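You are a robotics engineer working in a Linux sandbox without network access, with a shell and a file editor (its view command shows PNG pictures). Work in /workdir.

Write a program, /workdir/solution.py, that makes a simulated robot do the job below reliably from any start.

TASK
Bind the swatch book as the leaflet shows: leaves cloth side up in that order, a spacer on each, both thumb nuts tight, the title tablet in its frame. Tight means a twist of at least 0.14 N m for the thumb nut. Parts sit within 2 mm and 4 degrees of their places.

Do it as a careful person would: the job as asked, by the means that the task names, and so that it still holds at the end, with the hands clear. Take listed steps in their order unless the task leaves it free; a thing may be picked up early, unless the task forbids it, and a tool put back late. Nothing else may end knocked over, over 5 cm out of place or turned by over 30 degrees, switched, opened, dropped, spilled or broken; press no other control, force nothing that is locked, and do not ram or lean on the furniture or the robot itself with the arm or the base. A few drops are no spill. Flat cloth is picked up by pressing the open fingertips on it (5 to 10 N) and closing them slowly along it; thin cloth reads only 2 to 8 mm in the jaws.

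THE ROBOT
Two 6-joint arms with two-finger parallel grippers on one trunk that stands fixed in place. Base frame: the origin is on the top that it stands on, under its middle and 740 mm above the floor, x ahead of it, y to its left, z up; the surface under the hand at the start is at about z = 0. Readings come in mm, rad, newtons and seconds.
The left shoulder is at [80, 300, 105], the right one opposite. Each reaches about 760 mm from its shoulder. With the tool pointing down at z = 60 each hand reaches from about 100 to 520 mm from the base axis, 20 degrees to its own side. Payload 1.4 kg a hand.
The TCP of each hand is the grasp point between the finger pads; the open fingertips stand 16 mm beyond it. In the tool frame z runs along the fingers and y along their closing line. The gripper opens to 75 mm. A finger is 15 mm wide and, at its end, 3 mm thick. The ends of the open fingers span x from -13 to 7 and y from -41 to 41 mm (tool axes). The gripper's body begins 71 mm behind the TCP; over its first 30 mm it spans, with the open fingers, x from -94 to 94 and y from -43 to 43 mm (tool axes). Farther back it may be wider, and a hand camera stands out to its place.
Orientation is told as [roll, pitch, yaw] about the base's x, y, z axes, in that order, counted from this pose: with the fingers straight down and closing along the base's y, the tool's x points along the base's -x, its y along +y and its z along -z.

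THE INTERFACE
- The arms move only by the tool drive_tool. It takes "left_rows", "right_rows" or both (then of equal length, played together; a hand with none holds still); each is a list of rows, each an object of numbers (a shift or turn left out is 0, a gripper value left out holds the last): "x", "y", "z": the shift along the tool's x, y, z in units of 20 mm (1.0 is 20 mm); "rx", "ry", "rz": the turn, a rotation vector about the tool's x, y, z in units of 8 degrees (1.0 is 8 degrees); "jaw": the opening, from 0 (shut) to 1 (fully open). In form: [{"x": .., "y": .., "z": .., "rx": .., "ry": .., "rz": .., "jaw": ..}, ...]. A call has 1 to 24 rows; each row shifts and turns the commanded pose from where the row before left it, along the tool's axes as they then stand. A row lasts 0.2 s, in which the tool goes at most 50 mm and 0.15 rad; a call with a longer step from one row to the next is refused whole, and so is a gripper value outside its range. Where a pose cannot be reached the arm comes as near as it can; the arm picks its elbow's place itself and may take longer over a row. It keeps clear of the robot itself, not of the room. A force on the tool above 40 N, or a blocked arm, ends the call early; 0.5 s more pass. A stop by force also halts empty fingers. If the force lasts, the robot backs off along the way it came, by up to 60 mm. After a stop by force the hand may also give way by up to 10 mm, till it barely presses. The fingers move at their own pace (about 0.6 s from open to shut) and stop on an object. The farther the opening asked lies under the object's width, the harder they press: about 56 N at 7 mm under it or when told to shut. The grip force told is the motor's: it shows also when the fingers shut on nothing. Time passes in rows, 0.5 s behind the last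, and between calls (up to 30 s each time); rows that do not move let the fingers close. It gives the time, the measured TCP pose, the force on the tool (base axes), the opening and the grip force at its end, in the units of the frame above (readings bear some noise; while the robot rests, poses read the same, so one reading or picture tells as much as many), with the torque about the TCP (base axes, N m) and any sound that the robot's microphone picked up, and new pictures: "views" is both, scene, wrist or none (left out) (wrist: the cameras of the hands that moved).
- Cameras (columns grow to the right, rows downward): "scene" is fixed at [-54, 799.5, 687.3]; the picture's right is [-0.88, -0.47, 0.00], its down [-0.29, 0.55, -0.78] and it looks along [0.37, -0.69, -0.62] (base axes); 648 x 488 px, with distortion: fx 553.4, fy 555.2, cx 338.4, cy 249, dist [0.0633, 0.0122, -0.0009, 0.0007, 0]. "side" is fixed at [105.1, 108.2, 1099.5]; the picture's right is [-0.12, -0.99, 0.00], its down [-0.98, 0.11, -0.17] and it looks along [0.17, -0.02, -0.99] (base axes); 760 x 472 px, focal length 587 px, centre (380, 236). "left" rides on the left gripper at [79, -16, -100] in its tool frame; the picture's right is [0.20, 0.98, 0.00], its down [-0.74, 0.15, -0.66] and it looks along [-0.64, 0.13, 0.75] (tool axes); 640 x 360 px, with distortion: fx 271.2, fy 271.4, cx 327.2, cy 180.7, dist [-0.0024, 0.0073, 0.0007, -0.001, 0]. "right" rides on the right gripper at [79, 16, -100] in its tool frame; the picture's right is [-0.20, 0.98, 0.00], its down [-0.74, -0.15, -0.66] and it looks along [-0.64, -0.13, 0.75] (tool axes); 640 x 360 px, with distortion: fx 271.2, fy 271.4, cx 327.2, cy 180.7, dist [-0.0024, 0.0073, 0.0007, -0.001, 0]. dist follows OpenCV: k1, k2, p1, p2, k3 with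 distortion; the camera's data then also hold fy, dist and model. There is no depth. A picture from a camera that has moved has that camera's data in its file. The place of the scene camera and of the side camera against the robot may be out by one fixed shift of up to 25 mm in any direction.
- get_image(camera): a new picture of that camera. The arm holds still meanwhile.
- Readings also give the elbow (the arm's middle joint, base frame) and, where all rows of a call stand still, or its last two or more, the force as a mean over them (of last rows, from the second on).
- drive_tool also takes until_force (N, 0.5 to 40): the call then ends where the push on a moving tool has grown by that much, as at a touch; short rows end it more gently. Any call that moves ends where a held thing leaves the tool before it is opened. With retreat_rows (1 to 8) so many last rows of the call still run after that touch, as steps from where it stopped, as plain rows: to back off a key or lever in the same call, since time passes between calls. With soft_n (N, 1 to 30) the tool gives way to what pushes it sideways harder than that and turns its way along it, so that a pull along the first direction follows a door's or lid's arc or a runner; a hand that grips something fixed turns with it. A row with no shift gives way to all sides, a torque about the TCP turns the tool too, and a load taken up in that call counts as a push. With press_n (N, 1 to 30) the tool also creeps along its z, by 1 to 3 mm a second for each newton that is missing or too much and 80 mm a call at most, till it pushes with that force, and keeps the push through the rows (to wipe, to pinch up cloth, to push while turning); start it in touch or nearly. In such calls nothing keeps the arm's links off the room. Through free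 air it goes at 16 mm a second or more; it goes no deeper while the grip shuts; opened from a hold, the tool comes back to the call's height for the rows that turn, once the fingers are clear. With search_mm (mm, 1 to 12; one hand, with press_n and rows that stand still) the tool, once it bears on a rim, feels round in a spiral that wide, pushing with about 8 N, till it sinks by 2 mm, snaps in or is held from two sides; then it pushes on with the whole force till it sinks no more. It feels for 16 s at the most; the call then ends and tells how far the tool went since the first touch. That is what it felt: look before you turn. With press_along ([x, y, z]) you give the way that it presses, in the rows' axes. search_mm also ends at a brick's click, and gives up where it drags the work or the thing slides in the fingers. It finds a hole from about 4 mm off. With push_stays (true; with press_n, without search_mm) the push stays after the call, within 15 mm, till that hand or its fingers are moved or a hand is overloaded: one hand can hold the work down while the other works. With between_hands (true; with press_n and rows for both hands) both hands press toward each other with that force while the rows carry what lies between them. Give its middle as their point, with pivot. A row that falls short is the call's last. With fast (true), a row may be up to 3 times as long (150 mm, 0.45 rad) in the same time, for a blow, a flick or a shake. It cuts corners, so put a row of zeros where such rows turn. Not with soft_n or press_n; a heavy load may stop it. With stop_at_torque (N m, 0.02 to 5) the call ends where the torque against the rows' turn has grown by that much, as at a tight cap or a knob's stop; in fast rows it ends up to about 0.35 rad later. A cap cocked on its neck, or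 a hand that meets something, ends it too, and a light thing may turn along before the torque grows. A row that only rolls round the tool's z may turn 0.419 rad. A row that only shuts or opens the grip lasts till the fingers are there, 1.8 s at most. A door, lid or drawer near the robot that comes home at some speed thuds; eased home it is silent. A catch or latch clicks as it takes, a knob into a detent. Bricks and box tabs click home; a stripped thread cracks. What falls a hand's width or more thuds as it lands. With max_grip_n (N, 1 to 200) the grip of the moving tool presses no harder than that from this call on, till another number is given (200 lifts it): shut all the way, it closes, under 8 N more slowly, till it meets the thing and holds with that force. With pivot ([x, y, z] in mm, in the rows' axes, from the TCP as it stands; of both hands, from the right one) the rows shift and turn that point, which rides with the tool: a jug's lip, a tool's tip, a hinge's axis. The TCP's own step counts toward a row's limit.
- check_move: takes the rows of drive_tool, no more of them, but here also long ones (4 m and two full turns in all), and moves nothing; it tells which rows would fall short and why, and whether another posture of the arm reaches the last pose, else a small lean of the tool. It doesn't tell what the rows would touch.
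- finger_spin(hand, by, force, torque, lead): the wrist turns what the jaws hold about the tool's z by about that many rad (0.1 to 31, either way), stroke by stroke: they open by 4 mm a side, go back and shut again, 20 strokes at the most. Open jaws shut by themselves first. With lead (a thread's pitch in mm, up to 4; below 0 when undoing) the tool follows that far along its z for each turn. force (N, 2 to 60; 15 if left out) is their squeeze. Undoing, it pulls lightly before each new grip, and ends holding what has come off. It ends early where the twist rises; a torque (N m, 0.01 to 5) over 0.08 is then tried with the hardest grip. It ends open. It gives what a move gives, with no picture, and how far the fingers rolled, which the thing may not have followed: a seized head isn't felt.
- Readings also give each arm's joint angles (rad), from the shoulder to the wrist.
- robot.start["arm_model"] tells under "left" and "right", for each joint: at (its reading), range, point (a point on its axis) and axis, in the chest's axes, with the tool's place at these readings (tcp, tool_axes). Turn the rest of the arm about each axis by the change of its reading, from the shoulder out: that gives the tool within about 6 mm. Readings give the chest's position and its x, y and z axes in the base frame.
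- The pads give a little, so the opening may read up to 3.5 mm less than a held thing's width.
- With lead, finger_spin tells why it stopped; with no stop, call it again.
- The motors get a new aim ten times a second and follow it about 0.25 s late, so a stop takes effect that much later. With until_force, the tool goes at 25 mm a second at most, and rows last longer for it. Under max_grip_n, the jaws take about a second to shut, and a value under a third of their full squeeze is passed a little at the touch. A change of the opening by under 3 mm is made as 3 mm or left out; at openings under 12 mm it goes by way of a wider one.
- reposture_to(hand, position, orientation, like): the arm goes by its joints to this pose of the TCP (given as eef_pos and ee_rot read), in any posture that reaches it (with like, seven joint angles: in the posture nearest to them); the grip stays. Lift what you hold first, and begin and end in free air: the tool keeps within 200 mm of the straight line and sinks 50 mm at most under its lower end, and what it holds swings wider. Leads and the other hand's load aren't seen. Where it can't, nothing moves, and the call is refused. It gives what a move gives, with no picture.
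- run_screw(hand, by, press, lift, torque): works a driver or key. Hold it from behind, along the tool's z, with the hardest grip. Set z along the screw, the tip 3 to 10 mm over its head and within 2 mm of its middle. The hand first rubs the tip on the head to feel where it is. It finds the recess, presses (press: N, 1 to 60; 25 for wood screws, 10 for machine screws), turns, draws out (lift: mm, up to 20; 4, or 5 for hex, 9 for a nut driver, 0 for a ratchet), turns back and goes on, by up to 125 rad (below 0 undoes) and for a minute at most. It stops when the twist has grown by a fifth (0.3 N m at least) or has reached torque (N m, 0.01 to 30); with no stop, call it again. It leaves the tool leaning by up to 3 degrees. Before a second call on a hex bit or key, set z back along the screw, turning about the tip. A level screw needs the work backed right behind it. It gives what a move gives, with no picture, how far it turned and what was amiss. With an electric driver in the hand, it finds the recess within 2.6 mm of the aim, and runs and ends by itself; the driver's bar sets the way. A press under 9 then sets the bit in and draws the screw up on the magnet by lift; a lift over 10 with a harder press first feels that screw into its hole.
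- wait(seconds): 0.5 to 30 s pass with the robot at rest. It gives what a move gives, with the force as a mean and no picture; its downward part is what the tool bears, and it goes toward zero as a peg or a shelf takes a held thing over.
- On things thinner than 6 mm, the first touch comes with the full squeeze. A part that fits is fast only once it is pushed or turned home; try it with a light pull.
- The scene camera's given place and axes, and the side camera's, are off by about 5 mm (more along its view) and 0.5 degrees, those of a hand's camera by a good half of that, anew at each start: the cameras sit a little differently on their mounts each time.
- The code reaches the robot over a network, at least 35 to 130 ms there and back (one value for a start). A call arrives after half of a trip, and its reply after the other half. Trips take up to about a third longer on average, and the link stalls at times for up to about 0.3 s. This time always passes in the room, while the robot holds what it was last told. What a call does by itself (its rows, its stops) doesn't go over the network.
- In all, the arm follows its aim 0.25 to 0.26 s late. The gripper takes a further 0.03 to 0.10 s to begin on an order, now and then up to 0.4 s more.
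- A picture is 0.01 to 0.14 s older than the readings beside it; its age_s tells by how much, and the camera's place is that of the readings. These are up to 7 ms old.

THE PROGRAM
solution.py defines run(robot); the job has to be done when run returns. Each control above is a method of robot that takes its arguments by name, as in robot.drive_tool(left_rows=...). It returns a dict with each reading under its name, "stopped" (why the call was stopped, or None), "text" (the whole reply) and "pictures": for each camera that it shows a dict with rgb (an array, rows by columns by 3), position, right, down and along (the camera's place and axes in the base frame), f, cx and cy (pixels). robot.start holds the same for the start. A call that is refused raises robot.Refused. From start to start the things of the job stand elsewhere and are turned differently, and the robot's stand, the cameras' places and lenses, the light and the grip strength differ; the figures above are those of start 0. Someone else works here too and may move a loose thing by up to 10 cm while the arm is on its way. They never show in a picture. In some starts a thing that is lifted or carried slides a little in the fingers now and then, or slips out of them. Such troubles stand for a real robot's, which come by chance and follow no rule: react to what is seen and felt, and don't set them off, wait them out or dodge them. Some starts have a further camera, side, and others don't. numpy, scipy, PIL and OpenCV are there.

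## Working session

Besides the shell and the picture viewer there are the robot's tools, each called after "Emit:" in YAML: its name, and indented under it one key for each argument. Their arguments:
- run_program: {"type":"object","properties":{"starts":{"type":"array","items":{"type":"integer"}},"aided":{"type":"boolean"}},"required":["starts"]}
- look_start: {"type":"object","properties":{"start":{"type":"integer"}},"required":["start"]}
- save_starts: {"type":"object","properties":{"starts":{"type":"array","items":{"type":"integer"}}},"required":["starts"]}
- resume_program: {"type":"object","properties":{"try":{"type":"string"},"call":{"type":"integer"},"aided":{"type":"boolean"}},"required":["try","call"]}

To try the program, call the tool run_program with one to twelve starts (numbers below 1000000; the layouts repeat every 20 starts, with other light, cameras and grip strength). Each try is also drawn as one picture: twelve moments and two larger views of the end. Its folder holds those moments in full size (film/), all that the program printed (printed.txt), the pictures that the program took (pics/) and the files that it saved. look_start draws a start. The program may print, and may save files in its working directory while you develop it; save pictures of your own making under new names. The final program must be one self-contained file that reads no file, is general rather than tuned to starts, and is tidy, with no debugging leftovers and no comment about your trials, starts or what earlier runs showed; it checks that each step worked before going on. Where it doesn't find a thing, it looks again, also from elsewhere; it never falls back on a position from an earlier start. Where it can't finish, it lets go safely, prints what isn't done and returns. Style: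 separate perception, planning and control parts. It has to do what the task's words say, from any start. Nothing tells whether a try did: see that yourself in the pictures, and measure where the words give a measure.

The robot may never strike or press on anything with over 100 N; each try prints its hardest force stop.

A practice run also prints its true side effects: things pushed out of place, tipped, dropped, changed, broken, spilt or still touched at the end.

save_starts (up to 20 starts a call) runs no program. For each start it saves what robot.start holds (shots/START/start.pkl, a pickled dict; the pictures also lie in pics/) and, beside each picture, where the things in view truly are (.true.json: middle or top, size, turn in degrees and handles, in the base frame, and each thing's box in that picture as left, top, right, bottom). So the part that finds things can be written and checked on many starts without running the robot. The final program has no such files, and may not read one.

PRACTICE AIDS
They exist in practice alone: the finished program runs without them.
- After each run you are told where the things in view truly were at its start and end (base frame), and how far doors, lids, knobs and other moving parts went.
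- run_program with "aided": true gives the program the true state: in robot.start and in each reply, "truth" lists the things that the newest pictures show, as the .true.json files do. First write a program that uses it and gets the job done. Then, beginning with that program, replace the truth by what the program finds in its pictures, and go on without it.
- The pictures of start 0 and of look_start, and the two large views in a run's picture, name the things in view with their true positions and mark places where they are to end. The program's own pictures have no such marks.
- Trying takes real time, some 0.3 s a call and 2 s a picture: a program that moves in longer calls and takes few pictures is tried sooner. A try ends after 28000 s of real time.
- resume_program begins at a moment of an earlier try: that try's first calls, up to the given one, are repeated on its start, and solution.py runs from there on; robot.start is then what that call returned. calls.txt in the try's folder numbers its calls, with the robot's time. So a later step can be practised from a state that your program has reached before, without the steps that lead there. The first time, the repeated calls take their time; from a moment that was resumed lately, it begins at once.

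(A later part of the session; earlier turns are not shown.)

View /tmp/end.png

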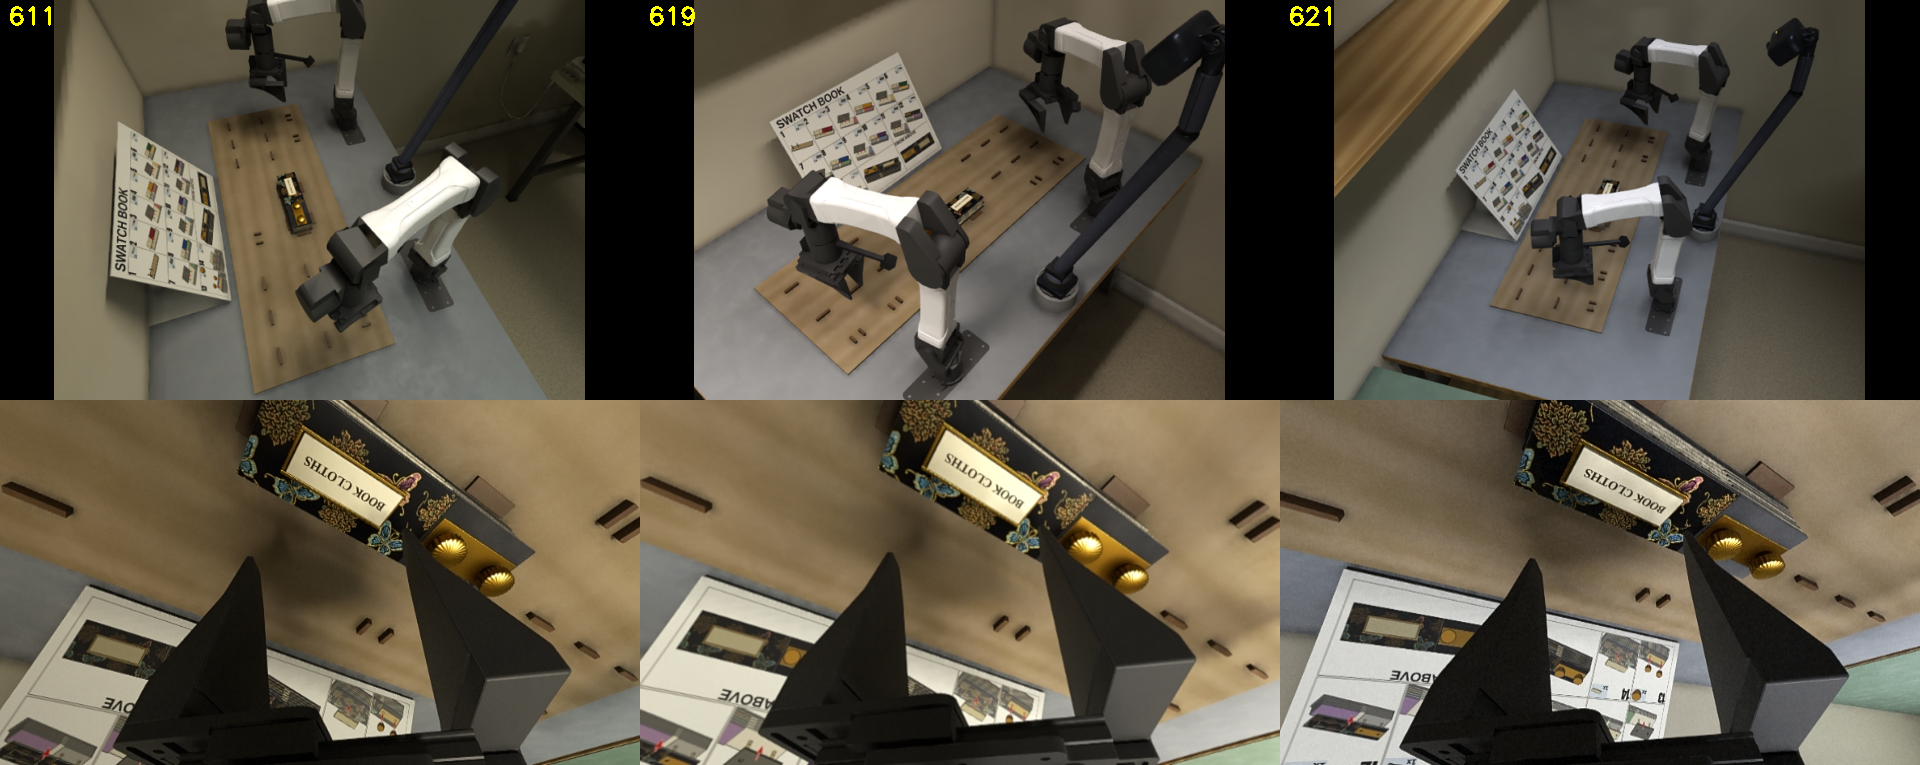

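View /workdir/runs/054_start621/film.png

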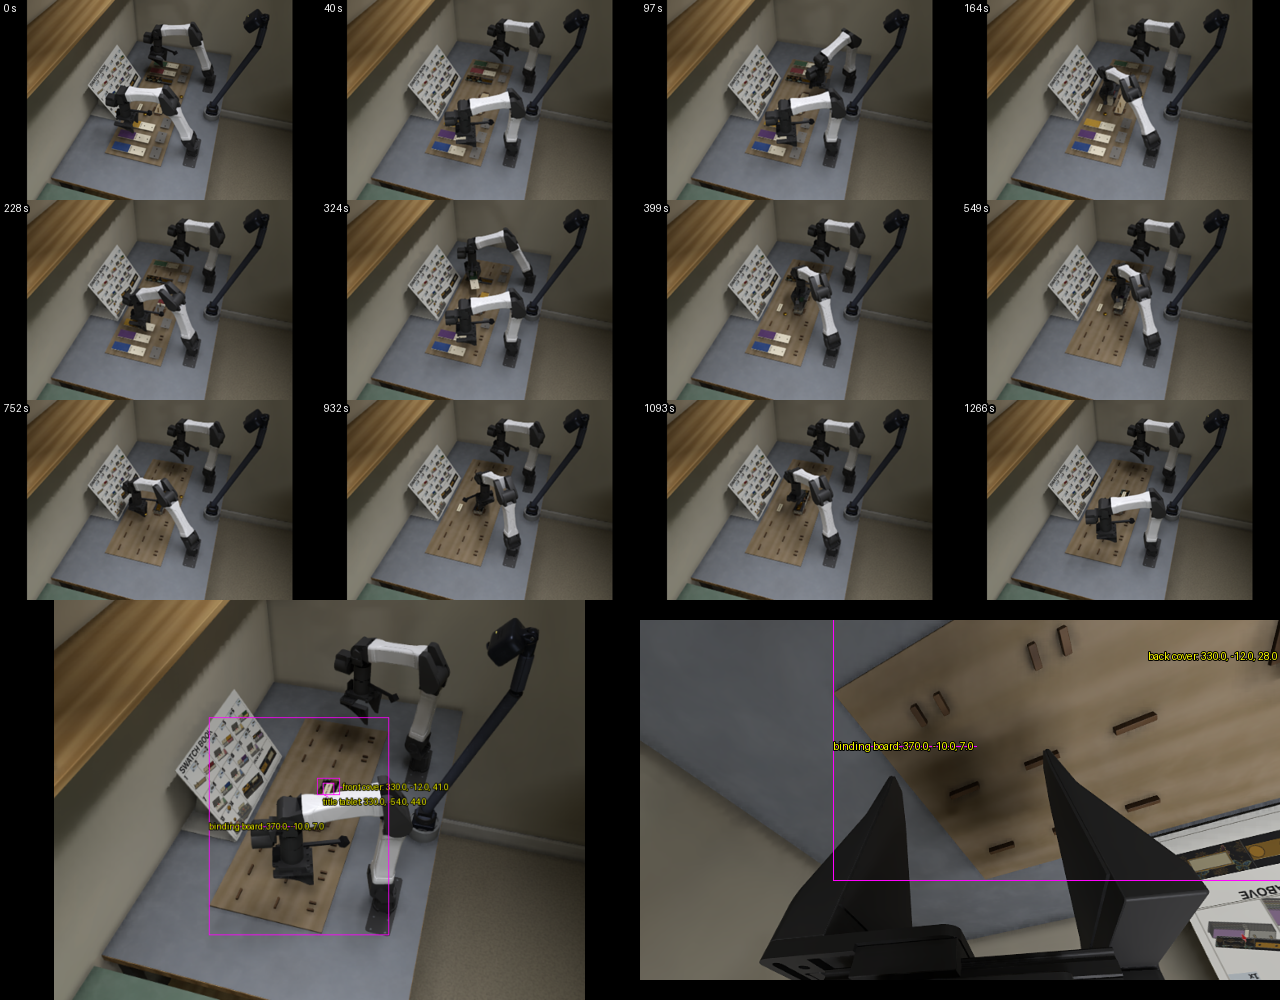

